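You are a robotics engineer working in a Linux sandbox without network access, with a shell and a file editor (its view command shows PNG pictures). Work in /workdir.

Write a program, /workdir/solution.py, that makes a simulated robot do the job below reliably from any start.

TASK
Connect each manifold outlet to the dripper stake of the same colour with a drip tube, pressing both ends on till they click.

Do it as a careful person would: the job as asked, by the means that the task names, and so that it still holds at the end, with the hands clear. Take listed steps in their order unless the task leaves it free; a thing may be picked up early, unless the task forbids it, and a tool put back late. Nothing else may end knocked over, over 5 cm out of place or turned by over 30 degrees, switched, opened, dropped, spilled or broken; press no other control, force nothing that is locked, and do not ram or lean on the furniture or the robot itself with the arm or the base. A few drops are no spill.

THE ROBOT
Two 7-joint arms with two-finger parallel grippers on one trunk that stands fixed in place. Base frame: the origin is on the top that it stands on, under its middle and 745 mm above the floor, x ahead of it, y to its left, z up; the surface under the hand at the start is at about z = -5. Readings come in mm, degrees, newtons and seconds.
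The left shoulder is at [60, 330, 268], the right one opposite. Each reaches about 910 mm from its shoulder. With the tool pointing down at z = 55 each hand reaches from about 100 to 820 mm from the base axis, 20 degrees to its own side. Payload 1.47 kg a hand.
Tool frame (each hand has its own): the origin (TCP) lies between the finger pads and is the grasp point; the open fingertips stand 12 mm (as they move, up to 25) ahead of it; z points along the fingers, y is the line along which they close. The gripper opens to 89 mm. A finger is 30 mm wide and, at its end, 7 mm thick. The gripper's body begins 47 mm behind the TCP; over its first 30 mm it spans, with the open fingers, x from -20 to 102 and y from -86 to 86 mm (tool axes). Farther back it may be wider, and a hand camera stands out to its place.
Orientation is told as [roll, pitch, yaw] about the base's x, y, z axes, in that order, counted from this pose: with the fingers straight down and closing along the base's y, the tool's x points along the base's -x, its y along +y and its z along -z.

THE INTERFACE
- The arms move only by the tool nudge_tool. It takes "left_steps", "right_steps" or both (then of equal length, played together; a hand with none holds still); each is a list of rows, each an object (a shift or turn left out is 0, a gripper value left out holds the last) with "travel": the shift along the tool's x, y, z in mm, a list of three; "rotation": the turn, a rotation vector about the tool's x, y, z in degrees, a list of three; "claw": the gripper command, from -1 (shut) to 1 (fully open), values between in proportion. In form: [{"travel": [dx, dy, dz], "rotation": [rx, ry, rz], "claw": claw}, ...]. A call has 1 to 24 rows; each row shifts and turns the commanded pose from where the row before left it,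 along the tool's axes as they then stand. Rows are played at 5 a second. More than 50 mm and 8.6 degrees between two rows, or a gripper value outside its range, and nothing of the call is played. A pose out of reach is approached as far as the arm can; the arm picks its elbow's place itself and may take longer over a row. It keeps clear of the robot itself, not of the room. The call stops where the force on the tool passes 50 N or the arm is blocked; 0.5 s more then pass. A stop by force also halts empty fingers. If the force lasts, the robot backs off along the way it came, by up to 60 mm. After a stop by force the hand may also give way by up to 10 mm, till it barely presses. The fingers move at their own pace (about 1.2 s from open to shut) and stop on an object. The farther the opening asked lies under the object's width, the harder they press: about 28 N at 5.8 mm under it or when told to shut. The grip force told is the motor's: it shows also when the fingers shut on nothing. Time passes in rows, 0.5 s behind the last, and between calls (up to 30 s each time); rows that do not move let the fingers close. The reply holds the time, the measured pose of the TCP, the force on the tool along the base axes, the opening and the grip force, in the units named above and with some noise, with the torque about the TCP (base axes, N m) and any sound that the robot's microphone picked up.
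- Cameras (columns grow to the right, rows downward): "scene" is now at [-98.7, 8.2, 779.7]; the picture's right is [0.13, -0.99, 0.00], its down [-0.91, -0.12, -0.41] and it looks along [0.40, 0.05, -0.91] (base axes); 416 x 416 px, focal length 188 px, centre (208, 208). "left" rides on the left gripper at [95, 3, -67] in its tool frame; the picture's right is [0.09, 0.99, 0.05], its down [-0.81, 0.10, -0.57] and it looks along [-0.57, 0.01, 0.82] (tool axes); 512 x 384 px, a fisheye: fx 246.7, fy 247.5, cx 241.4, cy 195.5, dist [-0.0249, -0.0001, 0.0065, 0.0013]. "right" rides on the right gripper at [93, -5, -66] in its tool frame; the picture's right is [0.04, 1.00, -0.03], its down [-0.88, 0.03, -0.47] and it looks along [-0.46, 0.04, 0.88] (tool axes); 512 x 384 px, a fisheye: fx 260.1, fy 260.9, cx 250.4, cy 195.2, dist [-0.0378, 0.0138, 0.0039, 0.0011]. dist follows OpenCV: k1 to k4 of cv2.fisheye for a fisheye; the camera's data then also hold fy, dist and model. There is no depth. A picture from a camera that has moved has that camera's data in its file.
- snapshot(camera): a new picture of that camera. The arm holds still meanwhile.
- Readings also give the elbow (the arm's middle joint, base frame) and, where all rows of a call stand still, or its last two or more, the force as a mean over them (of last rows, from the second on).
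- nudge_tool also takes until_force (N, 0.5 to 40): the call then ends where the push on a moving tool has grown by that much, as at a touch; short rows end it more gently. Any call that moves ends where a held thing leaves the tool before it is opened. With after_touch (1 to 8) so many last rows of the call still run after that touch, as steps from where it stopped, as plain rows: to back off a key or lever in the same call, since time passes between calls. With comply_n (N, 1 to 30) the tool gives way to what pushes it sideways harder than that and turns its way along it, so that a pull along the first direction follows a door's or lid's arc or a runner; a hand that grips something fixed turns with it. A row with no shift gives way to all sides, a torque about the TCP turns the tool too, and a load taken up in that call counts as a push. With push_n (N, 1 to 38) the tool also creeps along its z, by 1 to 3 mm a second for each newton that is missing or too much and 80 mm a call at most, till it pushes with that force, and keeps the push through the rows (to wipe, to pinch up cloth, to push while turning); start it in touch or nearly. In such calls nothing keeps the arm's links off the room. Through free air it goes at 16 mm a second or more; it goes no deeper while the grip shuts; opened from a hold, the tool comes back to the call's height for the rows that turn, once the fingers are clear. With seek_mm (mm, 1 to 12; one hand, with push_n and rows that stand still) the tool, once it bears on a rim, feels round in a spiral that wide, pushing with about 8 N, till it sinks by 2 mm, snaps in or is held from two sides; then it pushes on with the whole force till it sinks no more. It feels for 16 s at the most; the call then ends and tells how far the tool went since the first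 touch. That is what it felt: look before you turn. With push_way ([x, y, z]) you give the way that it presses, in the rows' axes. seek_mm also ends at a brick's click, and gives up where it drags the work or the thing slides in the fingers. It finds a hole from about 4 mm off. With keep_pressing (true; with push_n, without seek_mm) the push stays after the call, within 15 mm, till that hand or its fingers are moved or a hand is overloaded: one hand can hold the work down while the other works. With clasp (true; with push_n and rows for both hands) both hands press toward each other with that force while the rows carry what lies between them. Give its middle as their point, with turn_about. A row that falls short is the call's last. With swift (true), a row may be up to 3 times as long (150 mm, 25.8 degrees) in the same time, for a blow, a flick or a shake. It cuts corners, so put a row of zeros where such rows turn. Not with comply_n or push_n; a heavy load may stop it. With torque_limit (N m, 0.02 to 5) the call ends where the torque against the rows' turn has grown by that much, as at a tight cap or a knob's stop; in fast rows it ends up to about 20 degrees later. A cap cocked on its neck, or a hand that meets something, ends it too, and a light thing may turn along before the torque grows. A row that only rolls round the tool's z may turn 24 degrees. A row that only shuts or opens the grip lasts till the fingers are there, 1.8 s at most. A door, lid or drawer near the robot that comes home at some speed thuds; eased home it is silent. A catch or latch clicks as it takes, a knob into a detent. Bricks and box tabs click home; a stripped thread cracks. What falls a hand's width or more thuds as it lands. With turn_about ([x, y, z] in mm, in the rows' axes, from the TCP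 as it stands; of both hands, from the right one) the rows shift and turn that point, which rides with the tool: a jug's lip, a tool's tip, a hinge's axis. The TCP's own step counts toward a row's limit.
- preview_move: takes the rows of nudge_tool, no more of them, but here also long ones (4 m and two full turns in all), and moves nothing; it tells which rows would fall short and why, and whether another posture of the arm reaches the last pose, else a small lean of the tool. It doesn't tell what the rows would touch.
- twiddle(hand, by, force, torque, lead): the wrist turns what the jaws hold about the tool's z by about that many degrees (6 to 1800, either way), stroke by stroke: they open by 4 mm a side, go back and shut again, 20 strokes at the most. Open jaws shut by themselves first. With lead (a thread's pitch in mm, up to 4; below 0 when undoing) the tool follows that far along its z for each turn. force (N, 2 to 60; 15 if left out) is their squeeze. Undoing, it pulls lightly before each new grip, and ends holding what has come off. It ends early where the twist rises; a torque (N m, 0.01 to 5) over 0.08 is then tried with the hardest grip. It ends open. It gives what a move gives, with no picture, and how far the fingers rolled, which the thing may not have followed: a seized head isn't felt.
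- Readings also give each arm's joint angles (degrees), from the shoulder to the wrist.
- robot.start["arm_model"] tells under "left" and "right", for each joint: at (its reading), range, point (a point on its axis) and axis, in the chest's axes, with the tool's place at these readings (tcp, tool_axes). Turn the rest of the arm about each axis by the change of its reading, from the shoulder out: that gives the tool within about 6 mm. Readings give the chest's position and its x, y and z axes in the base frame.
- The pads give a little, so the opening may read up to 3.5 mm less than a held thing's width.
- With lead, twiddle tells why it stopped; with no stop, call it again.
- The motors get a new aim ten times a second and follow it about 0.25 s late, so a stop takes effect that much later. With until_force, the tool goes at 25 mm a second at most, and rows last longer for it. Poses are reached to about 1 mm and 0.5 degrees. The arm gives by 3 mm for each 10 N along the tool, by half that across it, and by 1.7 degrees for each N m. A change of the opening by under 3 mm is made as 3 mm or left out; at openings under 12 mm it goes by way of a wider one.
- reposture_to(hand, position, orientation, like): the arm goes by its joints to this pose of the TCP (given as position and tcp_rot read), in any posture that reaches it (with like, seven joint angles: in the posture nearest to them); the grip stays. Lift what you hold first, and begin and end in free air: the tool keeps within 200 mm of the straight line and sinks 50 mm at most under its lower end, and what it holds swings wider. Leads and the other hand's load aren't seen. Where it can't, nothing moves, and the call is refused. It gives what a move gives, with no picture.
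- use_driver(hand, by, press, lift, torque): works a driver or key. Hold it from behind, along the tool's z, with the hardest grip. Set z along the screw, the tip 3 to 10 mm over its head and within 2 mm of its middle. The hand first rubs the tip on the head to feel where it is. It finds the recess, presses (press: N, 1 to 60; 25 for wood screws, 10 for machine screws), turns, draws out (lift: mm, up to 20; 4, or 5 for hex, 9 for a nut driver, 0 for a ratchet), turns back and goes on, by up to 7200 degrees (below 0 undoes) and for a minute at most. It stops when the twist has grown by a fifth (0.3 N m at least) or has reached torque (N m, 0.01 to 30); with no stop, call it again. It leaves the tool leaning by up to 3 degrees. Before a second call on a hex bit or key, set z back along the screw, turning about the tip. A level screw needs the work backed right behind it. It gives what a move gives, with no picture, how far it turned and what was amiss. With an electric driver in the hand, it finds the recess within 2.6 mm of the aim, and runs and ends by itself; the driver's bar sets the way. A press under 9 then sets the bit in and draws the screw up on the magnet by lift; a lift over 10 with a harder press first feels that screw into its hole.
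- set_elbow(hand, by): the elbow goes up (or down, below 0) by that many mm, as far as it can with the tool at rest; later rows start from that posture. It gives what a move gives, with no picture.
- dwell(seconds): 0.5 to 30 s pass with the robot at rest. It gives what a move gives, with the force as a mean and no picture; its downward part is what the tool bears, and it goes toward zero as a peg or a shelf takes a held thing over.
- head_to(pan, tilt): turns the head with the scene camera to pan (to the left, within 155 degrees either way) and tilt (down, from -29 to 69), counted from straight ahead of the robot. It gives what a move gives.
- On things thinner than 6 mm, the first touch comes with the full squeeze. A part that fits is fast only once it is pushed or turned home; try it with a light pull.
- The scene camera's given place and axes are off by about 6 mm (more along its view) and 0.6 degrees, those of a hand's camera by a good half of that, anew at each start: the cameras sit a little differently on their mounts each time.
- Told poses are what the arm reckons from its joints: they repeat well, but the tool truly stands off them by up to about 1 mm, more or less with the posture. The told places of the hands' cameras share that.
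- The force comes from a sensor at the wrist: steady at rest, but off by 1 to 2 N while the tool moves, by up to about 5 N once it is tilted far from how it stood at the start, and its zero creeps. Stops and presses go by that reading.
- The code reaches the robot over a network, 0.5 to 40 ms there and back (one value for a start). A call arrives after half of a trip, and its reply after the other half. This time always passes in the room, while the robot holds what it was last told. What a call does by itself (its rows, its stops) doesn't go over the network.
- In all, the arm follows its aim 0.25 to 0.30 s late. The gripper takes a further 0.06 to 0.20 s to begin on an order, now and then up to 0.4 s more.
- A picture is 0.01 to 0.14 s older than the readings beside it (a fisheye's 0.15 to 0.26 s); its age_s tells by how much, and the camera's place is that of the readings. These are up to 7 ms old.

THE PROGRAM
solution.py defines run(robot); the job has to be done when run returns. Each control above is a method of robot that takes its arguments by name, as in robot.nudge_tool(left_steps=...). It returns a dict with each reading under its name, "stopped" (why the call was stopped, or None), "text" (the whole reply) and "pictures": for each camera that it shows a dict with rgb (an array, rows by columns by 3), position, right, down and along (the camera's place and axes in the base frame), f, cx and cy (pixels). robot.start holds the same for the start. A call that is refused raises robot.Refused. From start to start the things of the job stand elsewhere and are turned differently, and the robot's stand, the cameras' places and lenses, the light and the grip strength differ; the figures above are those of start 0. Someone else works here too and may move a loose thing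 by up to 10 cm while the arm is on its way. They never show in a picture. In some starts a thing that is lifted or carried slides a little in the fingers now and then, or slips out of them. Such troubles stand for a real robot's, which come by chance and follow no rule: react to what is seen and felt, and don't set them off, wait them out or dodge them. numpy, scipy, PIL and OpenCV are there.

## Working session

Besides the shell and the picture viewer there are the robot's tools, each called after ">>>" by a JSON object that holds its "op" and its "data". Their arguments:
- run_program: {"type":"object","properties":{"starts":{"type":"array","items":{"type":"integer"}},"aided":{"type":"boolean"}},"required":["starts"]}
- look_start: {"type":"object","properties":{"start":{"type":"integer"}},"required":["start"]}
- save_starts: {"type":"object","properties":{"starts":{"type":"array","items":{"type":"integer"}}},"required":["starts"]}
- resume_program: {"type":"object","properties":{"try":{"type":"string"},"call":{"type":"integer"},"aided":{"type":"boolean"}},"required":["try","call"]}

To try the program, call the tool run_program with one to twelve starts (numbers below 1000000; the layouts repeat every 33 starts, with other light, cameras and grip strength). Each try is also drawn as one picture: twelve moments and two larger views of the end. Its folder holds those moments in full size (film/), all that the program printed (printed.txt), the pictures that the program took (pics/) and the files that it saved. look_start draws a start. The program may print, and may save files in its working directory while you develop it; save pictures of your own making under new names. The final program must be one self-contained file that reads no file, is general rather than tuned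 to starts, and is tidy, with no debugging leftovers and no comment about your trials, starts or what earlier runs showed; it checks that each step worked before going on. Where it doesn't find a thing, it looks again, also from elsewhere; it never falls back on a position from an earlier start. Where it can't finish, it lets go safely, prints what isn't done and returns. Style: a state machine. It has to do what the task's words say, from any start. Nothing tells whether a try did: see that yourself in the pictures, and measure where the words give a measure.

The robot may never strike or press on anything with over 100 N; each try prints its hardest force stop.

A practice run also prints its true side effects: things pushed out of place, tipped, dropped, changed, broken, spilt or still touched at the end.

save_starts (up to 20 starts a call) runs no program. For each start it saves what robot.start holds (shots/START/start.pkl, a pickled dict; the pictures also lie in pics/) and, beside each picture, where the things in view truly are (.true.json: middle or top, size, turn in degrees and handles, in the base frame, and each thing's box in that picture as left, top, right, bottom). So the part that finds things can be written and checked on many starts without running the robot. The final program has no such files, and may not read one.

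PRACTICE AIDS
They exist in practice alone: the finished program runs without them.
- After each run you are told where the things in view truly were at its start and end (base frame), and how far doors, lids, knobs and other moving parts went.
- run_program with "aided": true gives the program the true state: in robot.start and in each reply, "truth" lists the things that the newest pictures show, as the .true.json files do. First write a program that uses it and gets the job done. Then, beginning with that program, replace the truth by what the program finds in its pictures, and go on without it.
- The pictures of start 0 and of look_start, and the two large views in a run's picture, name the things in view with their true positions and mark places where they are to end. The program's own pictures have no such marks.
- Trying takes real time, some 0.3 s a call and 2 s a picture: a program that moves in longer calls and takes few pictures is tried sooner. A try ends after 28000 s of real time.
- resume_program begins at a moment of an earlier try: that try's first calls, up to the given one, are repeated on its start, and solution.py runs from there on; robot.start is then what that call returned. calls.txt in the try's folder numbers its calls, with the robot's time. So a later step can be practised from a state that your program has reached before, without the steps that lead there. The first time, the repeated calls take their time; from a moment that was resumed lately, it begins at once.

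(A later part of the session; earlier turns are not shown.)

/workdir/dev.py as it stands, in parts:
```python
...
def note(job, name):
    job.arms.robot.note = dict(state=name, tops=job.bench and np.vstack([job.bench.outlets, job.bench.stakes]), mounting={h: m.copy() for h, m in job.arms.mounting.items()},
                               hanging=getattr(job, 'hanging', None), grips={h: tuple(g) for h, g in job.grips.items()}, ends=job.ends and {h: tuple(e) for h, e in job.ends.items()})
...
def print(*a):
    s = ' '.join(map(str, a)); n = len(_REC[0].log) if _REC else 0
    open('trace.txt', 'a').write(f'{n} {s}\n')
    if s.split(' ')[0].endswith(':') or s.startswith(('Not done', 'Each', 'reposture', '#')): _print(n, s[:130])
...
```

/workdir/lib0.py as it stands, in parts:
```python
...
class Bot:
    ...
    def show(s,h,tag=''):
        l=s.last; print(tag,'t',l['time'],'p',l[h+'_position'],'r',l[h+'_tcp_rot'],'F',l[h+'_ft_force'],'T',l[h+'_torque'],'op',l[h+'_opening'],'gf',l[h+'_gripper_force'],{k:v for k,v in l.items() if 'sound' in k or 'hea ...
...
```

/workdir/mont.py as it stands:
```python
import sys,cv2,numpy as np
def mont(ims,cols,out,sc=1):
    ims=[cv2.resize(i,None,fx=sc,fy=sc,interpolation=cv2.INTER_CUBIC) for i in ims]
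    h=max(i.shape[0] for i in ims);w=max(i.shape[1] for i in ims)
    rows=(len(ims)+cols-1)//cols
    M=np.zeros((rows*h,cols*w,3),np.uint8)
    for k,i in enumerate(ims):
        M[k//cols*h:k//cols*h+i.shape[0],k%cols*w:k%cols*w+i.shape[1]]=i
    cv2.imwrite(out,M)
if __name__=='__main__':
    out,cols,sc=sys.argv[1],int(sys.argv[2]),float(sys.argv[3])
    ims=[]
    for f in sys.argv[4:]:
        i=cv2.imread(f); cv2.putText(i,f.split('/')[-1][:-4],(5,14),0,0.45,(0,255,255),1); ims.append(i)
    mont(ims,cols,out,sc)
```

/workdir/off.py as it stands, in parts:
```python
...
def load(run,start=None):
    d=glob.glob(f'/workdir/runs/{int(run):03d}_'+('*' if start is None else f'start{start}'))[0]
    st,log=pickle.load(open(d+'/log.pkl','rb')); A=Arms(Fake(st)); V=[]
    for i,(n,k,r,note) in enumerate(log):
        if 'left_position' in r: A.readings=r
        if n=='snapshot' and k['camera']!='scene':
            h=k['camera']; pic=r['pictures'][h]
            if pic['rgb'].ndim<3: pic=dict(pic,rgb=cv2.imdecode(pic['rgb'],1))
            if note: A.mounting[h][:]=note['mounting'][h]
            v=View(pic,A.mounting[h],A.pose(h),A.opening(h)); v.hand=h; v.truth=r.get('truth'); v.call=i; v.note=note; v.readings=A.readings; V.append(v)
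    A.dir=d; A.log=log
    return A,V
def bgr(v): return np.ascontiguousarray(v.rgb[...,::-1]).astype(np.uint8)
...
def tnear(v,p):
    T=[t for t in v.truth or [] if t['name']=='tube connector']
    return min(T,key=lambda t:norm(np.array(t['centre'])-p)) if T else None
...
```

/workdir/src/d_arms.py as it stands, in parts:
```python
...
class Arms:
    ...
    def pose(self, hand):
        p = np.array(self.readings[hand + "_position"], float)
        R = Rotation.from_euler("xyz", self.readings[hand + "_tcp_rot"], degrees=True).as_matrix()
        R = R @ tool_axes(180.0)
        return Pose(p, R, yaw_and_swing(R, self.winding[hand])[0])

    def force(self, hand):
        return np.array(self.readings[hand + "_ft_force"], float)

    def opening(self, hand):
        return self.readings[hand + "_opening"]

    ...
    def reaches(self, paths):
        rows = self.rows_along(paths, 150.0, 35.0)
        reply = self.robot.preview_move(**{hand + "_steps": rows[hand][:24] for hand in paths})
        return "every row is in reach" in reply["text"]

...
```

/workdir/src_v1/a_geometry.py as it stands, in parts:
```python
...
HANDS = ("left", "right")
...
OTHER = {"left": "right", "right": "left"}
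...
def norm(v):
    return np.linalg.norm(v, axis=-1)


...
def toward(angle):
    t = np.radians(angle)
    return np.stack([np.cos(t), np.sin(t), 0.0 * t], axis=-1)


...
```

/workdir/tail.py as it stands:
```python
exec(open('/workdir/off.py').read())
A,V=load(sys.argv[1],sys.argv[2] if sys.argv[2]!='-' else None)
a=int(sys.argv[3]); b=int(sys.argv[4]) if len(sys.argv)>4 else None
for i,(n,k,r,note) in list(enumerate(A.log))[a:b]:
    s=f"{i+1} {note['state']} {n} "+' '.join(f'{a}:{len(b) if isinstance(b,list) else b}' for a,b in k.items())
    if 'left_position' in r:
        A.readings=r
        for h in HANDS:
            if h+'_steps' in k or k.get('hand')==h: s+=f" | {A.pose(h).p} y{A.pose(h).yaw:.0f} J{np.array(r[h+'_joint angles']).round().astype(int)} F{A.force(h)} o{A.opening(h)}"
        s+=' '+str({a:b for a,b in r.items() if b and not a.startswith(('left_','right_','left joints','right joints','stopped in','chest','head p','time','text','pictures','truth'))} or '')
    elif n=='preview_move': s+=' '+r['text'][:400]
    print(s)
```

```bash
cd /workdir && cut -c1-150 runs/023_start0/trace.txt | awk '$1>290 && $1<590' | grep -v -e press -e touch
```

```text
292      held 16.4 n,y,m[ 1.3 -0.4  0.1] tilt 17/16
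300 over left -150 n,y,m[ 1.2 -0.  -0.4] tilt 0/1
302 over right -108 n,y,m[ 1.8  0.1 -0.1] tilt 0/1
305 seat left 11.1 7.0 [-1.1  0.7] 6 
308 seat right 10.1 5.7 [-0.2 -0. ] 7 
329 seen 4 picks 70
333 pick left [482.  353.    3.2] 113 (0.0, 27.0) 47 err[ 1.4 -1.3  0.2] dtilt 0
345 hang [43.4  6.9 -8.4] [ 17.7 -28.  -94.4] 0.55 err[-0.3 -0.7  0.4] dtilt -1
348     refit 0.46 err[-0.3  0.1 -0.2] dtilt -0
354      held 16.8 n,y,m[ 0.3  0.3 -0.1] tilt 20/20
363 hang [-2.3 -1.8  2.5] [  1.3  27.4 -96.2] 0.64 err[0.8 1.4 1.3] dtilt -0
366     refit 0.54 err[1.5 1.2 0.4] dtilt -0
372      held 16.8 n,y,m[ 1.2 -0.1 -1.4] tilt 16/16
379 over left -190 n,y,m[ 0.3 -0.5 -1. ] tilt 0/2
381 over right -108 n,y,m[ 0.9  0.2 -0.3] tilt 0/1
384 seat left 10.5 6.5 [-1.8 -0.3] 7 
387 seat right 11.7 6.8 [ 1.4 -0.2] 8 
417 seen 2 picks 26
421 pick right [ 160.1 -120.5    3.2] 90 (0.0, 38.0) 38 err[ 0.1 -2.5  0.2] dtilt 0
433 hang [-17.3  16.   -3.4] [-32.3 -17.3 -93. ] 0.44 err[0.4 0.3 0.3] dtilt -2
436     refit 0.42 err[ 0.3 -0.9 -0.1] dtilt 0
441      held 16.8 n,y,m[ 1.  -0.1 -0.7] tilt 22/23
450 hang [-18.1  -0.7   3.3] [ -2.1 -13.7 -99. ] 0.73 err[-0.5 -0.2  0.3] dtilt 1
453     refit 0.0 err[-21.2  -6.3   5. ] dtilt 7
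453 take: the hanging connector is not where it was seen
468 hang [-34.3  -4.1 -34.4] [ -1.4 -11.4 -99.3] 0.55 err[-1.7  0.7  0.6] dtilt -2
471     refit 0.55 err[-3.7 -1.1  0.8] dtilt -0
475      held 0.0 n,y,m[-54.1  30.4  10.3] tilt 9/4
475 take: the right hand has lost its connector
490 hang [-32.5   2.5 -43.7] [ -0.6 -17.6 -98.4] 0.52 err[0.3 0.2 0.3] dtilt 1
493     refit 0.01 err[-20.7  -8.8  12.2] dtilt 3
493 take: the hanging connector is not where it was seen
508 hang [-32.6   2.8 -43.9] [  0.1 -14.8 -98.9] 0.46 err[-0.6  0.   0.1] dtilt -0
511     refit 0.0 err[-13.6  -7.    6.9] dtilt 1
511 take: the hanging connector is not where it was seen
526 hang [-32.4   2.3 -44.4] [  0.1 -12.6 -99.2] 0.49 err[-1.1  0.2  0.6] dtilt -1
529     refit 0.01 err[-9.2 -4.7  5.5] dtilt -2
529 take: the hanging connector is not where it was seen
544 hang [-32.5   2.7 -44.5] [ -2.1  -9.1 -99.6] 0.5 err[0.2 0.2 0.5] dtilt -4
547     refit 0.51 err[-0.3 -0.5  0.2] dtilt 3
552      held 16.8 n,y,m[-12.7   0.   -1.6] tilt 12/7
555 bring: stopped in row 6 (left hand): the held thing left the tool; the commanded pose is now the measured one
570 hang [  46.6 -100.9  -70.6] [-18.8 -28.4 -94. ] 0.06 err[140.5   1.8   9.2] dtilt 17
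570 take: the hanging connector is not to be seen
585 hang [-39.3  26.9  35.6] [ 44.8 -19.4 -87.3] 0.04 err[ 16.   17.7 -61.9] dtilt 15
585 take: the hanging connector is not to be seen
```

```bash
cd /workdir && cat > show.py <<'E'
# show.py run start cols scale call call ... : the pictures taken at (or just before) these calls
exec(open('/workdir/off.py').read())
A,V=load(sys.argv[1],sys.argv[2]); cols=int(sys.argv[3]); k=float(sys.argv[4]); ims=[]
for c in map(int,sys.argv[5:]):
    v=[v for v in V if v.call<c][-1]; im=cv2.resize(bgr(v),None,fx=k,fy=k,interpolation=cv2.INTER_AREA)
    cv2.putText(im,f'{v.call+1} {v.hand} {v.note["state"]}',(3,14),0,0.5,(0,255,255),1); ims.append(im)
while len(ims)%cols: ims.append(ims[0]*0)
cv2.imwrite('/workdir/v/a.png',np.vstack([np.hstack(ims[i:i+cols]) for i in range(0,len(ims),cols)]))
E
python3 show.py 23 0 3 0.75 441 447 450 453 471 475 493 547 552
```

```text
(no output)
```

View /workdir/v/a.png

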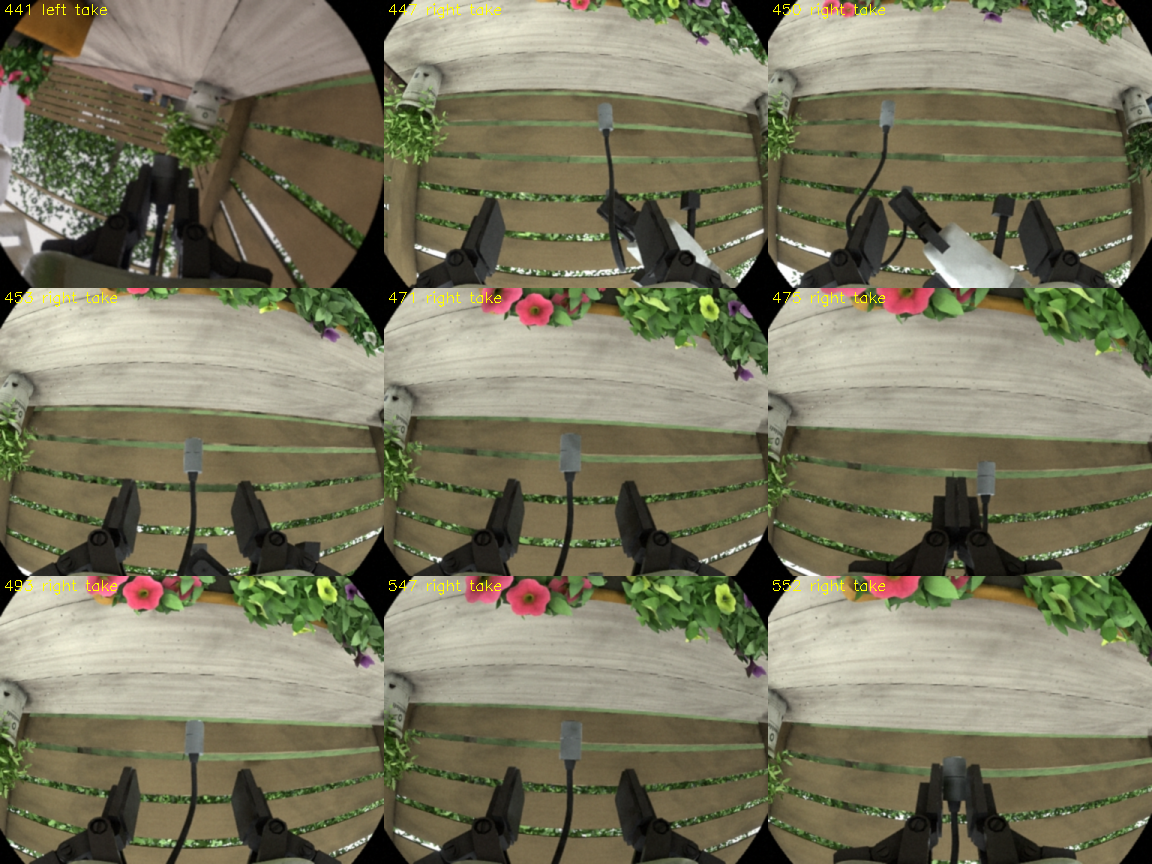

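```bash
cd /workdir && python3 - <<'E'
exec(open('off.py').read())
A,V=load(23,0)
for c in (363,450,453):
    v=[v for v in V if v.call<c][-1]
    print(c,v.tool.p,v.tool.R[:,2]*100, v.readings[OTHER[v.hand]+'_position'])
    for t in v.truth:
        if t['centre'][2]>125 and t['centre'][0]>450 and 'tube' in t['name']: print('  ',{k:x for k,x in t.items() if k not in('box','name')})
E
```

```text
363 [442.4 125.9 308.2] [ 70.9  -2.8 -70.5] [580.1, 52.1, 301.8]
   {'centre': [513.0, 55.0, 308.0], 'corners': [[581.0, 59.0, 303.0], [465.0, 54.0, 332.0], [465.0, 54.0, 332.0], [581.0, 59.0, 303.0]], 'top_z': 357.0}
   {'centre': [584.0, 59.0, 286.0], 'size': [17.0, 17.0, 38.0], 'yaw': 79.0, 'tilt': 11, 'foot_top_z': [266.0, 307.0]}
   {'centre': [521.0, 59.0, 193.0], 'size': [17.0, 17.0, 38.0], 'yaw': 87.0, 'tilt': 16, 'foot_top_z': [173.0, 214.0]}
450 [437.5   6.6 307.6] [ 70.9  -2.9 -70.5] [576.0, -51.1, 302.0]
   {'centre': [512.0, -69.0, 307.0], 'corners': [[575.0, -58.0, 304.0], [468.0, -80.0, 322.0], [468.0, -82.0, 316.0], [575.0, -58.0, 304.0]], 'top_z': 356.0}
   {'centre': [578.0, -59.0, 288.0], 'size': [17.0, 17.0, 38.0], 'yaw': 128.0, 'tilt': 11, 'foot_top_z': [267.0, 309.0]}
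   {'centre': [519.0, -75.0, 195.0], 'size': [17.0, 17.0, 38.0], 'yaw': 110.0, 'tilt': 7, 'foot_top_z': [175.0, 215.0]}
453 [488.5 -72.3 244. ] [ 60.3  -4.4 -79.6] [576.0, -51.2, 302.0]
   {'centre': [521.0, -67.0, 302.0], 'corners': [[575.0, -59.0, 304.0], [481.0, -74.0, 332.0], [480.0, -80.0, 305.0], [575.0, -59.0, 304.0]], 'top_z': 355.0}
   {'centre': [578.0, -59.0, 288.0], 'size': [17.0, 17.0, 38.0], 'yaw': 128.0, 'tilt': 11, 'foot_top_z': [267.0, 309.0]}
   {'centre': [540.0, -69.0, 190.0], 'size': [17.0, 17.0, 38.0], 'yaw': 113.0, 'tilt': 4, 'foot_top_z': [170.0, 209.0]}
```

View /workdir/runs/023_start0/film.png

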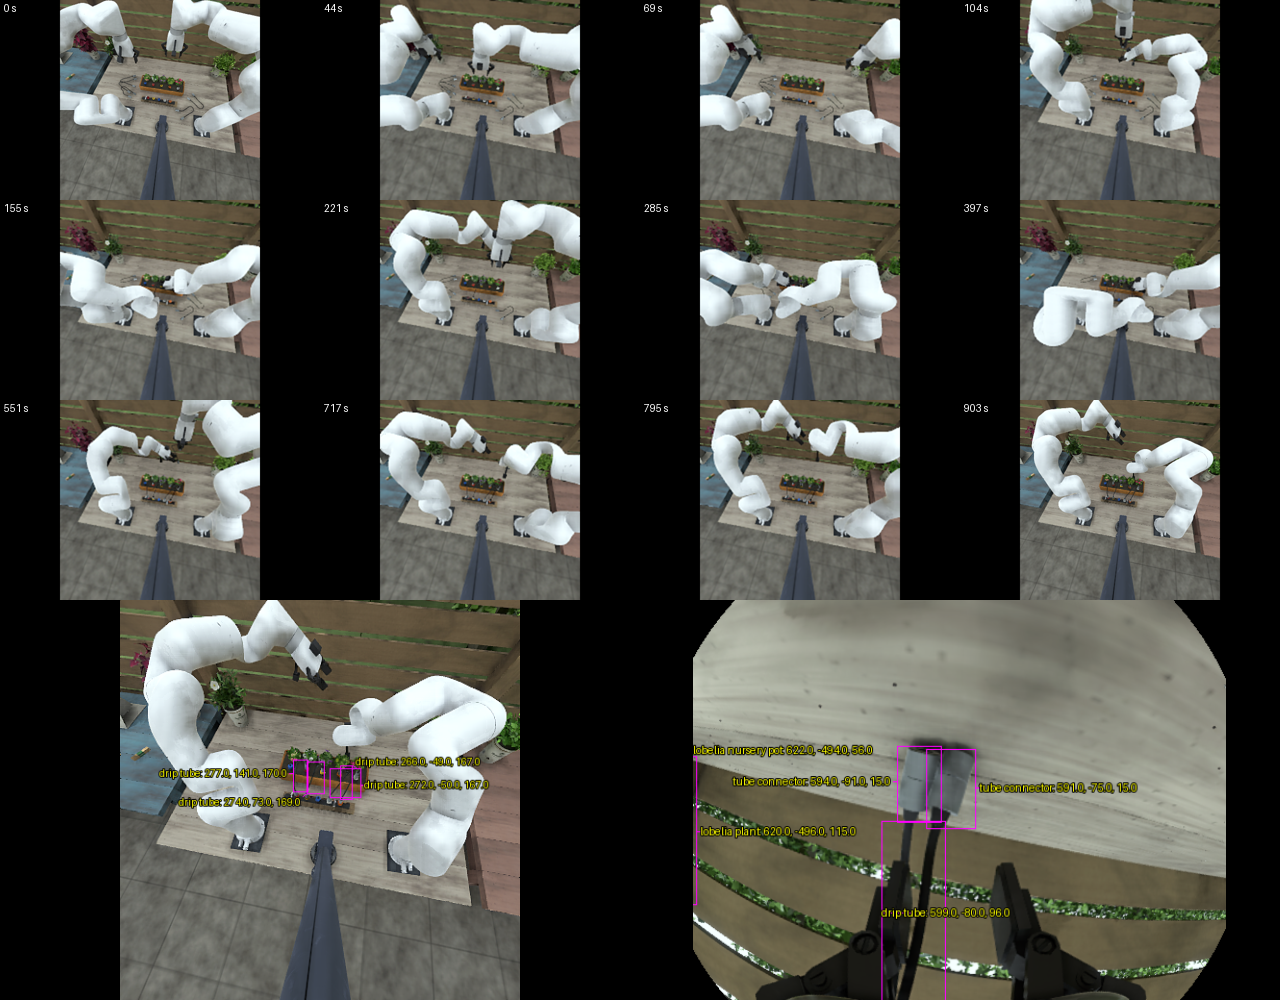

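```bash
cd /workdir && cut -c1-190 runs/023_start2/trace.txt | awk '$1<640 || ($1>1380 && $1<1400)' | grep -v -e touch -e refit -e held
```

```text
50 ports [5, 5] 0.32 0.035 [2 0 1 4 3] [301.  32.  -8.]
78 [[108, 150], None, [108, 210], [108, 170], [108, 170], [108, 170], [108, 130], [108, 230], [108, 230], None]
82 seen 8 picks 186
86 pick left [506.  157.    0.9] -71 (0.0, 38.0) 50 err[-2.3  3.8  0.9] dtilt 0
99 hang [ -2.4 -35.5   2.4] [ 30.8 -20.6 -92.9] 0.45 err[-0.1  0.8  0.9] dtilt -2
115 hang [2.7 2.8 7.2] [-10.5   2.8 -99.4] 0.5 err[-1.7 -1.4  0.9] dtilt 0
131 over left 108 n,y,m[-5.9  1.7 -3.6] tilt 0/2
133 over right 230 n,y,m[-1.3 -0.5  0.8] tilt 0/1
138 seat left 7.9 1.5 [4.6 0.9] 17 
141 seat right 11.8 5.9 [1.4 0.4] 8 
152 press left True 7/1.5 12/1.6 18/1.2 23/0.6 27/0.2 20/-4.4 8/-4.4 1/-4.3 2/-4.1 -3/-4.1 -3/-4.1
161 press right True 7/5.9 14/5.9 19/5.5 25/4.7 23/0.6 -2/0.7 -1/0.7 -2/0.7 -3/1.1
170 seen 5 picks 68
174 pick left [387.3 279.8   0.9] 105 (0.0, 38.0) 47 err[ 0.3 -2.3  0.9] dtilt 0
187 hang [ 3.2 41.3  5.8] [ 35.7  21.8 -90.8] 0.49 err[-3.1  1.6  2.2] dtilt 2
204 hang [ -6.5 -17.8   0.7] [-35.5   3.6 -93.4] 0.47 err[-1.3 -0.5  1.2] dtilt 2
219 over left 108 n,y,m[0.9 0.6 1. ] tilt 0/1
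221 over right 130 n,y,m[0.7 0.4 0.8] tilt 0/6
224 seat left 10.0 4.8 [-0.9  0.6] 10 
227 seat right 10.9 5.8 [ 0.5 -1.3] 11 
234 press left True 8/4.8 15/4.8 14/2.0 19/0.3 -2/0.4 0/0.3 -4/0.4
256 press right False 11/5.9 20/5.8 25/5.4 31/5.0 30/3.3 37/3.3 33/3.1 36/3.0 36/3.0 36/2.9 36/2.6 36/2.6 36/2.4 36/2.3 -8/2.1 4/2.1 1/2.1 -2/2.1 -4/2.1 0/2.2 -4/2.2 -4/2.2
265 seen 3 picks 40
269 pick right [ 314.6 -256.4    0.9] -107 (0.0, 38.0) 36 err[0.4 3.8 0.9] dtilt 0
280 hang [-49.1 -20.3  11.9] [-10.7 -42.3 -90. ] 0.43 err[-0.6  2.   1.3] dtilt -0
298 hang [19.2 13.8 27.5] [-13.5  50.1 -85.5] 0.42 err[-0.3 -0.1  0.6] dtilt 0
314 over left 108 n,y,m[-0.3  0.7  1.3] tilt 0/3
316 over right 170 n,y,m[0.7 0.4 0.1] tilt 0/2
319 seat left 10.3 5.5 [ 1.8 -1.7] 9 
323 seat right 9.0 4.2 [-0.4 -2.2] 12 
338 press left True 8/5.6 14/5.5 20/5.4 25/4.9 30/4.6 31/2.5 33/2.5 36/2.1 32/0.5 5/0.4 3/0.5 0/0.5 -5/0.5 -3/0.5 -4/0.5
350 press right True 8/4.3 16/4.2 20/3.7 17/1.1 21/-0.1 1/-0.1 1/-0.1 -1/-0.1 -3/-0.1 -3/-0.1 -3/-0.1 -4/-0.1
359 seen 1 picks 8
378 seen 3 picks 60
382 pick right [  69.2 -108.4    0.9] -63 (0.0, 38.0) 44 err[-2.   3.   0.9] dtilt 0
394 hang [-44.5  -7.5  11.1] [-15.8 -38.4 -91. ] 0.4 err[-1.4 -0.1  0.5] dtilt -0
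410 hang [10.9  7.9 28.2] [ -2.8  37.2 -92.8] 0.53 err[0.2 0.  0.6] dtilt -0
424 over left 108 n,y,m[-0.4  0.8 -0.3] tilt 0/1
426 over right 190 n,y,m[ 1.5 -0.7 -0.2] tilt 0/0
429 seat left 8.9 4.4 [ 0.1 -0.5] 8 
432 seat right 8.1 5.1 [-0.7 -1.9] 10 
445 press left True 8/4.5 13/4.4 19/4.0 15/0.5 2/0.4 2/0.4 -1/0.5 -5/0.5 -2/0.5 -7/0.5 -4/0.5 -2/0.5 -4/0.5
456 press right True 7/5.1 13/5.0 18/4.9 22/4.1 17/0.5 3/0.1 2/0.2 0/0.2 -3/0.1 -2/0.1 -4/0.1
465 seen 1 picks 8
484 seen 2 picks 44
535 seen 0 picks 0
546 seen 1 picks 36
593 seen 2 picks 44
633 find_tube: no loose tube is to be had
1387 seen 2 picks 38
1397 grasp: the connector is not where it was seen
```

```bash
cd /workdir && python3 - <<'E'
exec(open('off.py').read())
A,V=load(23,2)
last=None
for v in V:
    if v.call>470: break
    t=tnear(v,np.array([298,25,100]))
    if t and norm(np.array(t['centre'])-[298,25,100])<50 and t['centre']!=last: print(v.call+1,v.note['state'],t['centre'],t.get('tilt')); last=t['centre']
print([(i+1,r['heard']) for i,(n,k,r,note) in enumerate(A.log) if r.get('heard')])
E
python3 tail.py 23 2 160 166 | cut -c1-330
```

```text
314 bring [299.0, 30.0, 128.0] 3
357 find_tube [295.0, 0.0, 75.0] 19
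[(147, 'snap'), (157, 'snap'), (231, 'snap'), (290, 'thud'), (332, 'snap'), (343, 'snap'), (353, 'pop, thud'), (436, 'snap'), (450, 'snap')]
161 press nudge_tool right_steps:1 | [167.6  -8.8  82.1] y222 J[  48  -17   31  166 -111   19  -35] F[ 0.7 -2.5 -2.2] o16.0 
162 release nudge_tool left_steps:1 right_steps:1 | [ 274.9 -105.3  117.8] y100 J[ 25   5  40 139 126  12  41] F[-0.3  0.2 -0.2] o32.0 | [167.8  -8.3  82.2] y222 J[  48  -17   31  166 -111   20  -35] F[ 0.3 -0.6  0.2] o32.0 
163 release nudge_tool left_steps:4 right_steps:4 | [270.4 -70.  153.5] y100 J[ 25 -11  38 149 108  20  64] F[-0.3  0.  -0.1] o32.0 | [141.5 -31.3 117.5] y222 J[ 58 -38  27 177 -73  14 -68] F[ 0.3 -0.6  0. ] o32.0 
164 release nudge_tool left_steps:4 right_steps:4 | [270.2 -68.8 290.3] y100 J[ 25 -33  30 148  70  35 106] F[-0.3 -0.1 -0.3] o32.0 | [142.7 -31.7 291.2] y222 J[  90  -62    4  165  -39   53 -111] F[ 0.1 -0.7  0.3] o32.0 
165 release reposture_to hand:right position:3 orientation:3 like:7 | [ 390.2 -319.8  311.2] y0 J[ 19 -39 -13 139 -10  70  11] F[ 0.4 -0.7  0.2] o32.0 
166 release reposture_to hand:left position:3 orientation:3 like:7 | [390.1 380.3 310.7] y-0 J[-25 -38  11 138  10  70 -18] F[ 0.1 -0.1  0. ] o32.0 
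```

```bash
cd /workdir && python3 - <<'E'
exec(open('off.py').read())
A,V=load(23,2)
for c in (133,221,316,426):
    v=[v for v in V if v.call<c][-1]
    print(c,v.readings['left_position'],v.readings['right_position'])
    for t in v.truth:
        if t['centre'][2]>100 and t['name']=='drip tube': print('  ',t['corners'],t['top_z'])
E
python3 tail.py 23 2 350 354 | cut -c1-330; python3 show.py 23 2 2 1 314 316
```

```text
133 [275.0, -110.6, 144.0] [168.8, -7.8, 103.4]
   [[175.0, -2.0, 103.0], [175.0, -2.0, 103.0], [279.0, -124.0, 148.0], [279.0, -124.0, 148.0]] 228.0
221 [286.1, -36.1, 145.6] [163.8, -44.9, 102.3]
   [[289.0, -43.0, 145.0], [185.0, -20.0, 228.0], [167.0, -50.0, 102.0], [289.0, -43.0, 145.0]] 231.0
   [[175.0, -4.0, 81.0], [175.0, -4.0, 81.0], [276.0, -117.0, 123.0], [276.0, -117.0, 123.0]] 200.0
316 [296.8, 38.0, 144.9] [181.0, 98.9, 102.7]
   [[289.0, -44.0, 123.0], [164.0, -46.0, 125.0], [166.0, -50.0, 89.0], [289.0, -44.0, 123.0]] 210.0
   [[176.0, -3.0, 82.0], [176.0, -3.0, 82.0], [276.0, -117.0, 123.0], [276.0, -117.0, 123.0]] 200.0
   [[189.0, 98.0, 128.0], [187.0, 97.0, 110.0], [299.0, 31.0, 144.0], [299.0, 31.0, 144.0]] 236.0
426 [307.7, 112.1, 144.2] [187.5, 145.4, 103.4]
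   [[289.0, -44.0, 123.0], [164.0, -46.0, 125.0], [166.0, -50.0, 89.0], [289.0, -44.0, 123.0]] 210.0
   [[176.0, -3.0, 82.0], [176.0, -3.0, 82.0], [276.0, -117.0, 123.0], [276.0, -117.0, 123.0]] 200.0
   [[195.0, 147.0, 128.0], [194.0, 145.0, 104.0], [310.0, 104.0, 145.0], [310.0, 104.0, 145.0]] 237.0
   [[194.0, 95.0, 106.0], [191.0, 94.0, 82.0], [292.0, 5.0, 90.0], [292.0, 5.0, 90.0]] 197.0
351 release nudge_tool left_steps:1 right_steps:1 | [295.6  38.8 122.5] y99 J[  9 -23  37 164 107  36  52] F[0.1 0.  0. ] o31.6 | [181.2  97.2  81.7] y160 J[ 46  31  51 120 -64  82 -26] F[ 0.8 -0.5  0.4] o31.6 
352 release nudge_tool left_steps:4 right_steps:4 | [287.8  74.6 156.8] y99 J[ 11 -40  28 171  91  44  66] F[ 0.  -0.3 -0.3] o31.6 | [147.6 107.5 117.1] y160 J[ 49  29  54 117 -59  86 -28] F[ 0.6 -0.2  0.6] o31.6 
353 release nudge_tool left_steps:4 right_steps:4 | [287.9  75.8 291.9] y99 J[  8 -57  17 161  64  61  94] F[-0.1  0.  -0.2] o31.6 | [146.8 107.  290.8] y160 J[ 42  10  61 107 -45  96 -48] F[ 1.  -0.4  0.1] o31.6 {'heard': 'pop, thud'}
354 release reposture_to hand:right position:3 orientation:3 like:7 | [ 389.5 -319.9  311. ] y0 J[ 18 -39 -12 139  -9  70  10] F[ 0.5 -0.3  0.2] o31.6 
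```

View /workdir/v/a.png

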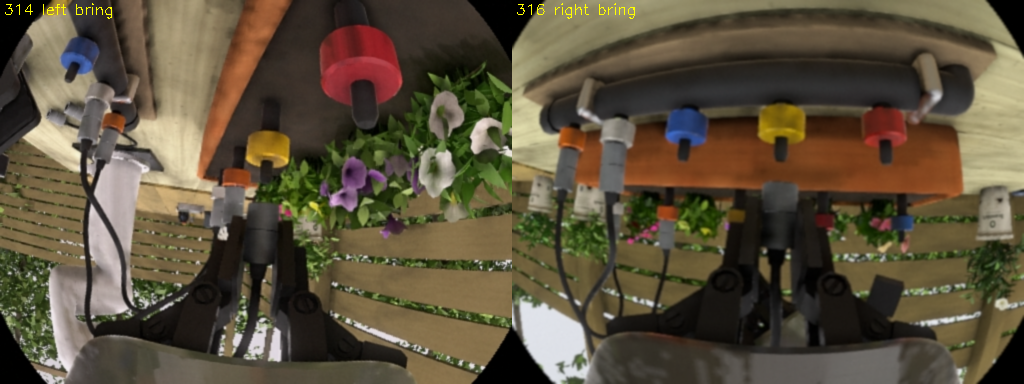

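```bash
cd /workdir && python3 - <<'E'
exec(open('off.py').read())
import re
A,V=load(23,2)
print(Counter((list(k)[0][:5],re.sub(r'[-\d.]+','#',r['text'])[:330]) for n,k,r,note in A.log[484:525] if n=='preview_move').most_common(6))
E
echo; cut -c1-170 runs/023_start5/trace.txt | awk '($1>120 && $1<200) || ($1>380 && $1<411)' | grep -v -e touch -e refit
```

```text
[(('right', 'right hand would fall short: row #, #, # (row #: the arm would meet the other arm; short by # mm and # degrees; no clear posture reaches the last pose from here; it does with the tool turned by [#, #, #] degrees about the base axes)'), 14), (('left_', "left hand would fall short: row #, #, # (row #: the arm would meet the robot's body; short by # mm and # degrees; no clear posture reaches the last pose from here; it does with the tool turned by [#, #, #] degrees about the base axes)"), 8), (('left_', "left hand would fall short: row #, # (row #: the arm would meet the robot's body; short by # mm and # degrees; no clear posture reaches the last pose from here; it does with the tool turned by [#, #, #] degrees about the base axes)"), 6), (('left_', "left hand would fall short: row # (row #: the arm would meet the robot's body; short by # mm and # degrees; no clear posture reaches the last pose from here; it does with the tool turned by [#, #, #] degrees about the base axes)"), 4), (('right', 'right hand would fall short: row #, #, # (row #: the arm is stretched; short by # mm and # degrees; no clear posture reaches the last pose from here; it does with the tool turned by [#, #, #] degrees about the base axes)'), 3), (('left_', "left hand would fall short: row #, # (row #: the arm would meet the robot's body; short by # mm and # degrees; another posture of the arm reaches the last pose)"), 2)]

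123 over left 108 n,y,m[0.5 0.3 0.6] tilt 0/9
125 over right 170 n,y,m[ 1.8 -0.4 -0.5] tilt 0/4
128 seat left 10.4 6.5 [-2.7  1.8] 10 
131 seat right 10.1 6.3 [-0.3  1.6] 9 
154 press left False 6/6.5 10/6.6 16/6.5 22/6.2 25/5.7 30/5.2 33/4.6 36/4.6 35/4.5 35/4.5 37/4.4 37/4.4 37/4.4 37/4.3 9/2.9 2/2.9 3/2.8 0/2.8 -2/2.8 -6/2.7 -4/2.8 -6/2.8 
154 press: the connector did not snap on
165 hang [-33.4  33.8  46.7] [ -4.6 -34.9 -93.6] 0.57 err[-0.5 -1.1 -0.3] dtilt -0
172      held 16.3 n,y,m[-0.6  0.1 -0.8] tilt 21/21
178 over left 108 n,y,m[-1.1  0.6 -0.4] tilt 0/4
180 over right 170 n,y,m[1.9 0.7 0.1] tilt 0/4
183 seat left 9.9 5.2 [1.9 0.1] 11 
188 seat right 9.7 5.6 [ 0.  -1.1] 11 
198 press left True 7/5.4 10/5.3 18/5.1 22/4.3 26/4.0 22/-0.4 7/-0.3 2/-0.1 0/-0.1 -3/-0.1
382 seen 5 picks 52
386 pick left [569.   93.3   5.5] 70 (0.0, 27.0) 36 err[-0.7 -3.   0.5] dtilt 0
397 hang [58.6 32.2 44.4] [-56.1 -42.8 -70.9] 0.03 err[  82.5   21.9 -118.5] dtilt -8
397 take: the hanging connector is not to be seen
409 hang [57.8 31.1 43.8] [-51.6 -53.8 -66.6] 0.03 err[  79.9   21.8 -117.2] dtilt -3
409 take: the hanging connector is not to be seen
```

```bash
cd /workdir && python3 - <<'E'
exec(open('off.py').read())
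A,V=load(23,5)
for c in (386,394,397):
    v=[v for v in V if v.call<c][-1]
    print(c,v.readings['left_position'],v.readings['left_opening'],v.note['hanging'])
    for t in v.truth:
        if t['centre'][0]>480 and 'tube' in t['name']: print('  ',t['centre'],t.get('corners') or t.get('tilt'))
print([(i+1,r['heard']) for i,(n,k,r,note) in enumerate(A.log) if r.get('heard')])
E
cut -c1-170 runs/023_start5/trace.txt | awk '($1>80 && $1<120)'; python3 show.py 23 5 3 0.8 386 394 397
```

```text
386 [568.5, 94.1, 110.2] 35.2 [544.5  58.1 190.3]
   [598.0, 180.0, 3.0] [[611.0, 236.0, 0.0], [553.0, 134.0, 7.0], [575.0, 116.0, 5.0], [635.0, 229.0, 2.0]]
   [571.0, 100.0, 5.0] 90
   [540.0, 125.0, 6.0] 87
394 [529.6, 57.8, 369.7] 16.1 [604.5  60.  145.3]
   [618.0, 61.0, 344.0] [[564.0, 93.0, 322.0], [552.0, 59.0, 349.0], [672.0, 37.0, 354.0], [675.0, 59.0, 340.0]]
   [536.0, 58.0, 350.0] 90
   [553.0, 100.0, 312.0] 53
397 [529.8, 58.1, 369.5] 16.1 [604.5  60.  145.3]
   [618.0, 61.0, 343.0] [[565.0, 93.0, 321.0], [552.0, 59.0, 349.0], [672.0, 37.0, 354.0], [675.0, 59.0, 339.0]]
   [536.0, 59.0, 349.0] 90
   [554.0, 100.0, 311.0] 53
[(194, 'snap'), (204, 'snap'), (279, 'snap'), (286, 'snap'), (358, 'snap'), (369, 'snap'), (560, 'thud, thud')]
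84   touch 1.7 opening 16.3
92 hang [-46.7  -0.    8.6] [-30.6 -32.7 -89.4] 0.19 err[-0.2  0.6  1.4] dtilt 5
95     refit 0.21 err[-0.3 -0.1  1.1] dtilt 4
99      held 16.1 n,y,m[ 0.5  0.2 -0.3] tilt 26/22
108 hang [-3.6  6.5 17.6] [  2.5  33.1 -94.3] 0.41 err[ 1.5 -0.3 -0.3] dtilt -1
111     refit 0.4 err[ 1.6 -0.3 -0.2] dtilt -4
117      held 16.3 n,y,m[ 1.7  0.1 -0.1] tilt 16/20
```

View /workdir/v/a.png

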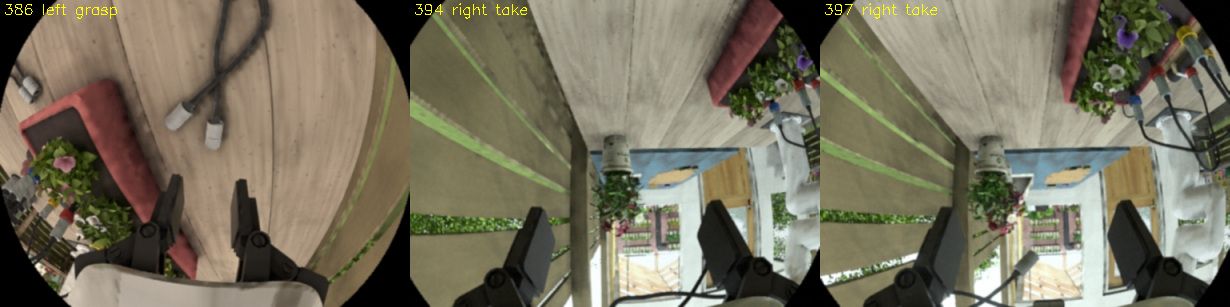

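```bash
cd /workdir && cat > tail.py <<'E'
exec(open('/workdir/off.py').read())
import re
A,V=load(sys.argv[1],sys.argv[2] if sys.argv[2]!='-' else None)
for spec in sys.argv[3:]:
  a,_,b=spec.partition(':'); a=int(a); b=int(b or a)
  for i,(n,k,r,note) in list(enumerate(A.log))[a-1:b]:
    if n in('dwell','snapshot'): continue
    s=f"{i+1} {note['state']} "+(n[:7]+' ' if n!='nudge_tool' else '')+' '.join(f'{a[0]}{len(b)}' if 'steps' in a else f'{a}={b}' for a,b in k.items() if not isinstance(b,list) or 'steps' in a)
    if 'left_position' in r:
        A.readings=r
        for h in HANDS:
            if h+'_steps' in k or k.get('hand')==h: s+=f" |{A.pose(h).p.round().astype(int)} y{A.pose(h).yaw:.0f} J{np.array(r[h+'_joint angles']).round().astype(int)} o{A.opening(h):.0f}"+(f' F{A.force(h).round()}' if norm(A.force(h))>2 else '')
        s+=' '+' '.join(f'{a}: {b}' for a,b in r.items() if b and not a.startswith(('left_','right_','left joints','right joints','stopped in','chest','head p','time','text','pictures','truth')))[:230]
    elif n=='preview_move': s+=' '+r['text'][:260]
    print(re.sub(' +',' ',s).replace('[ ','['))
E
python3 tail.py 23 10 1:11 28:35 191:197 209:212; grep -e '\[\[' -e ports -e None runs/023_start10/trace.txt; echo; python3 tail.py 23 13 134:137 455:457 469:474;  echo; python3 tail.py 23 3 118:125 215:217
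```

```text
1 survey repostu hand=right |[340 -260 330] y0 J[13 -37 1 133 0 84 14] o89 
2 survey repostu hand=left |[340 260 330] y-0 J[13 -37 0 133 0 84 14] o89 
3 survey l3 r3 |[301 149 329] y0 J[18 -36 14 131 8 84 28] o89 |[300 -149 331] y-0 J[18 -36 14 131 8 84 28] o89 
6 measure_ports l1 r1 |[301 150 329] y0 J[18 -36 14 131 8 84 28] o89 |[300 -150 331] y-0 J[18 -36 14 131 8 84 28] o89 
7 measure_ports repostu hand=right |[390 -527 312] y0 J[-36 -25 2 130 7 68 -37] o89 
8 measure_ports repostu hand=left |[390 175 312] y0 J[38 -30 -8 133 -9 68 33] o89 
9 measure_ports l11 |[228 -156 280] y-75 J[61 7 11 100 -2 73 -3] o89 
28 measure_ports repostu hand=right |[391 -550 312] y0 J[-45 -23 6 127 9 68 -42] o89 
29 measure_ports repostu hand=left |[390 150 312] y0 J[32 -27 0 132 -6 67 33] o89 
30 measure_ports l12 |[228 -205 281] y-83 J[56 18 20 87 -6 77 -7] o89 
33 measure_ports preview l6 left hand would fall short: row 1, 2, 3, 4 (row 1: the arm would meet the other arm; short by 15.0 mm and 20.0 degrees; another posture of the arm reaches the last pose)
34 measure_ports preview l4 every row is in reach
35 measure_ports l14 |[233 -208 277] y-79 J[57 20 19 84 -7 79 -3] o89 left hand out of reach, approached as far as the arm can: row 2 (row 2: the arm would meet the other arm; short by 8.0 mm and 6.0 degrees)
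191 release l1 r1 |[326 -256 122] y-252 J[37 33 40 116 56 -17 110] o32 |[204 -206 80] y-210 J[76 -27 11 176 -41 62 -34] o32 
192 release l4 r4 |[316 -223 157] y-252 J[30 24 46 124 58 -14 112] o32 |[173 -189 117] y-210 J[84 -32 14 171 -30 72 -38] o32 
193 release l4 r4 |[310 -202 232] y-252 J[62 4 3 128 18 11 156] o32 F[2. -1. -10.] |[172 -189 290] y-210 J[85 -49 12 152 -28 102 -58] o32 stopped: stopped in row 4 (left hand): the arm was blocked; the commanded pose is now the measured one stops so far: 1
195 recover l1 r1 |[309 -203 232] y-252 J[62 4 4 128 19 10 156] o31 F[2. -1. -10.] |[172 -189 290] y-210 J[85 -49 12 152 -28 102 -58] o32 stops so far: 1
196 recover l4 r4 |[299 -173 275] y-252 J[61 -6 4 132 18 16 157] o32 |[142 -170 325] y-210 J[85 -44 17 143 -25 107 -57] o32 stops so far: 1
197 recover l1 r1 |[299 -173 289] y-252 J[60 -7 4 130 16 19 158] o32 |[142 -170 325] y-210 J[85 -44 17 143 -25 107 -57] o32 stops so far: 1
209 grasp l15 until_force=4.0 |[312 94 16] y-56 J[45 4 -2 155 -1 20 -12] o38 stopped: stopped in row 13 (left hand): the force on the tool changed by as much as was asked; the commanded pose now lies on the row's line, as far along as the tool got stops so far: 1
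210 grasp l1 |[312 94 18] y-56 J[45 4 -2 155 -1 21 -12] o38 stops so far: 1
211 grasp l1 |[312 94 20] y-56 J[45 4 -2 155 -1 21 -12] o16 stops so far: 1
212 carry l24 |[551 -70 353] y-278 J[38 49 4 23 -3 108 122] o16 left hand out of reach, approached as far as the arm can: row 24 (row 24: the arm is stretched; short by 11.0 mm and 2.0 degrees) stops so far: 1
11 measure_ports: the outlets and stakes are not where they seemed
21 measure_ports: the outlets and stakes are not where they seemed
35 measure_ports: the left hand fell short of [ 296. -248.  207.]
81 ports [3, 5] 0.26 0.032 [2 0 1 4 3] [ 332.8 -257.2   -8. ]
111 [[108, 130], None, [108, 170], [108, 230], [108, 150], None, None, None, None, None]

134 seat r1 |[242 212 100] y183 J[52 35 40 108 -76 70 -50] o16 
135 seat r10 until_force=4.0 |[242 212 93] y183 J[81 29 5 109 -62 56 -55] o16 stopped: stopped in row 6 (right hand): the force on the tool changed by as much as was asked; the commanded pose now lies on the row's line, as far along as the tool got
136 seat r2 push_n=10.0 seek_mm=3.0 |[236 211 89] y185 J[111 31 -30 113 -48 42 -61] o16 F[3. 7. 7.] right hand out of reach, approached as far as the arm can: row 2 (row 2: the arm would meet the robot's body; short by 0.0 mm and 0.0 degrees) the right tool went since the first touch: [-6.0, -0.3, -4.6]
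137 seat r3 |[235 206 94] y185 J[111 31 -29 112 -47 45 -63] o16 
455 carry l24 |[540 234 348] y3 J[-15 23 33 70 -6 108 20] o16 
456 carry l5 |[518 70 369] y-7 J[9 36 36 46 -11 118 31] o16 
457 take r19 |[638 -33 262] y263 J[24 22 -10 93 55 58 85] o89 
470 let_hang l1 |[517 70 369] y-7 J[9 36 36 46 -11 118 31] o60 heard: thud
471 let_hang l24 |[523 70 387] y-7 J[18 46 32 24 -15 129 29] o60 left hand out of reach, approached as far as the arm can: row 1 (row 1: the arm is stretched; short by 11.0 mm and 0.0 degrees)
473 recover l1 |[523 70 387] y-7 J[18 45 32 24 -15 129 29] o60 
474 recover l4 |[523 70 389] y-7 J[18 46 32 23 -15 130 29] o60 left hand out of reach, approached as far as the arm can: row 1 (row 1: the arm is stretched; short by 12.0 mm and 0.0 degrees)

118 take r1 |[500 -56 219] y179 J[-45 -36 82 144 -8 4 -124] o0 
122 recover r1 |[500 -56 219] y179 J[-45 -37 82 144 -8 4 -124] o32 
123 recover r4 |[462 -54 251] y179 J[-28 -39 68 147 -6 12 -125] o32 
124 recover r1 |[462 -54 294] y179 J[-22 -39 61 144 -4 19 -131] o32 
125 recover repostu hand=right |[460 -350 325] y56 J[-26 -36 23 139 4 52 -61] o32 stopped: stopped (left hand): the held thing left the tool; the commanded pose is now the measured one heard: thud stopped (left hand): the held thing left the tool; the commanded pose is now the measured one
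215 release l1 r1 |[327 -158 126] y-254 J[48 15 18 124 123 4 47] o32 |[200 -184 85] y167 J[-64 36 154 179 -63 75 -28] o32 
216 release l4 r4 |[317 -124 162] y-254 J[44 4 22 134 109 6 64] o32 |[164 -176 119] y167 J[-42 44 148 174 -54 91 -24] o32 
217 release l4 r4 |[317 -124 228] y-254 J[42 -7 22 139 74 10 101] o32 |[164 -176 197] y167 J[-52 54 166 168 -43 102 -38] o32 right hand out of reach, approached as far as the arm can: row 2 (row 2: the arm would meet the robot's body; short by 10.0 mm and 0.0 degrees)
```

```bash
cd /workdir && python3 - <<'E'
exec(open('off.py').read())
out={}
for s in range(20):
    T=[t for f in glob.glob(f'shots/{s}/pics/*.true.json') for t in (lambda j: j if isinstance(j,list) else j.get('things',j.get('truth',[])))(json.load(open(f)))]
    P={t['name']:t for t in T}
    est=[]
    for name,u in (('white daisy plant',527),('lobelia plant',-531)):
        if name in P:
            y=P[name]['yaw']; est.append(np.r_[(np.array(P[name]['centre'])-u*toward(y+90)-301*toward(y))[:2],y])
    if est: out[s]=np.mean(est,0).round().astype(int).tolist()
print(out)
A,V=load(23,10)
print(A.robot.start['arm_model']['left']['range'])
import re
for i,(n,k,r,note) in enumerate(A.log[81:111]):
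    if 'every' not in r['text']: print(i,[a[0] for a in k],re.findall(r'(left|right) hand|\(row \d+: ([^;]*);',r['text']),'other' if 'another posture' in r['text'] else '')
    else: print(i,[a[0] for a in k],'ok')
E
```

```text
{2: [299, 26, -8], 3: [332, -94, -2], 8: [312, 43, -12], 12: [352, -46, 2], 13: [348, 98, -8], 14: [364, 49, -14], 16: [342, -159, -6], 17: [359, -148, 3]}
[[-175.0, 175.0], [-116.0, 118.0], [-175.0, 175.0], [-3.0, 181.0], [-175.0, 175.0], [-95.0, 178.0], [-175.0, 175.0]]
0 ['l'] ok
1 ['l', 'r'] [('right', ''), ('', "the arm would meet the robot's body")] 
2 ['l', 'r'] ok
3 ['r'] ok
4 ['r', 'l'] [('left', ''), ('', 'the arm would meet the other arm'), ('right', ''), ('', 'the arm would meet the other arm')] other
5 ['r', 'l'] [('left', ''), ('', 'the arm would meet the other arm')] other
6 ['l'] ok
7 ['l', 'r'] ok
8 ['r'] ok
9 ['r', 'l'] [('left', ''), ('', 'the arm would meet the other arm'), ('right', ''), ('', 'the arm would meet the other arm')] other
10 ['r', 'l'] [('left', ''), ('', 'the arm would meet the other arm')] other
11 ['r', 'l'] [('left', ''), ('', 'the arm would meet the other arm'), ('right', ''), ('', 'the arm would meet the other arm')] other
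12 ['r', 'l'] [('left', ''), ('', 'the arm would meet the other arm')] other
13 ['r', 'l'] [('left', ''), ('', 'the arm would meet the other arm'), ('right', ''), ('', 'the arm would meet the other arm')] other
14 ['r', 'l'] ok
15 ['l'] ok
16 ['l', 'r'] [('right', ''), ('', 'the arm would meet the other arm')] other
17 ['l', 'r'] ok
18 ['r'] ok
19 ['r', 'l'] [('left', ''), ('', 'the arm would meet the other arm'), ('right', ''), ('', 'the arm would meet the other arm')] other
20 ['r', 'l'] [('left', ''), ('', 'the arm would meet the other arm')] other
21 ['r', 'l'] [('left', ''), ('', 'the arm would meet the other arm')] other
22 ['l'] ok
23 ['l', 'r'] [('right', ''), ('', 'joint 2, 7 at its end (1 is at the shoulder)')] 
24 ['r'] ok
25 ['r', 'l'] [('left', ''), ('', 'the arm is stretched')] 
26 ['r', 'l'] [('left', ''), ('', 'the arm is stretched')] 
27 ['l'] ok
28 ['l', 'r'] [('left', ''), ('', 'the arm would meet the other arm'), ('right', ''), ('', "the arm would meet the robot's body")] other
29 ['r'] ok
```

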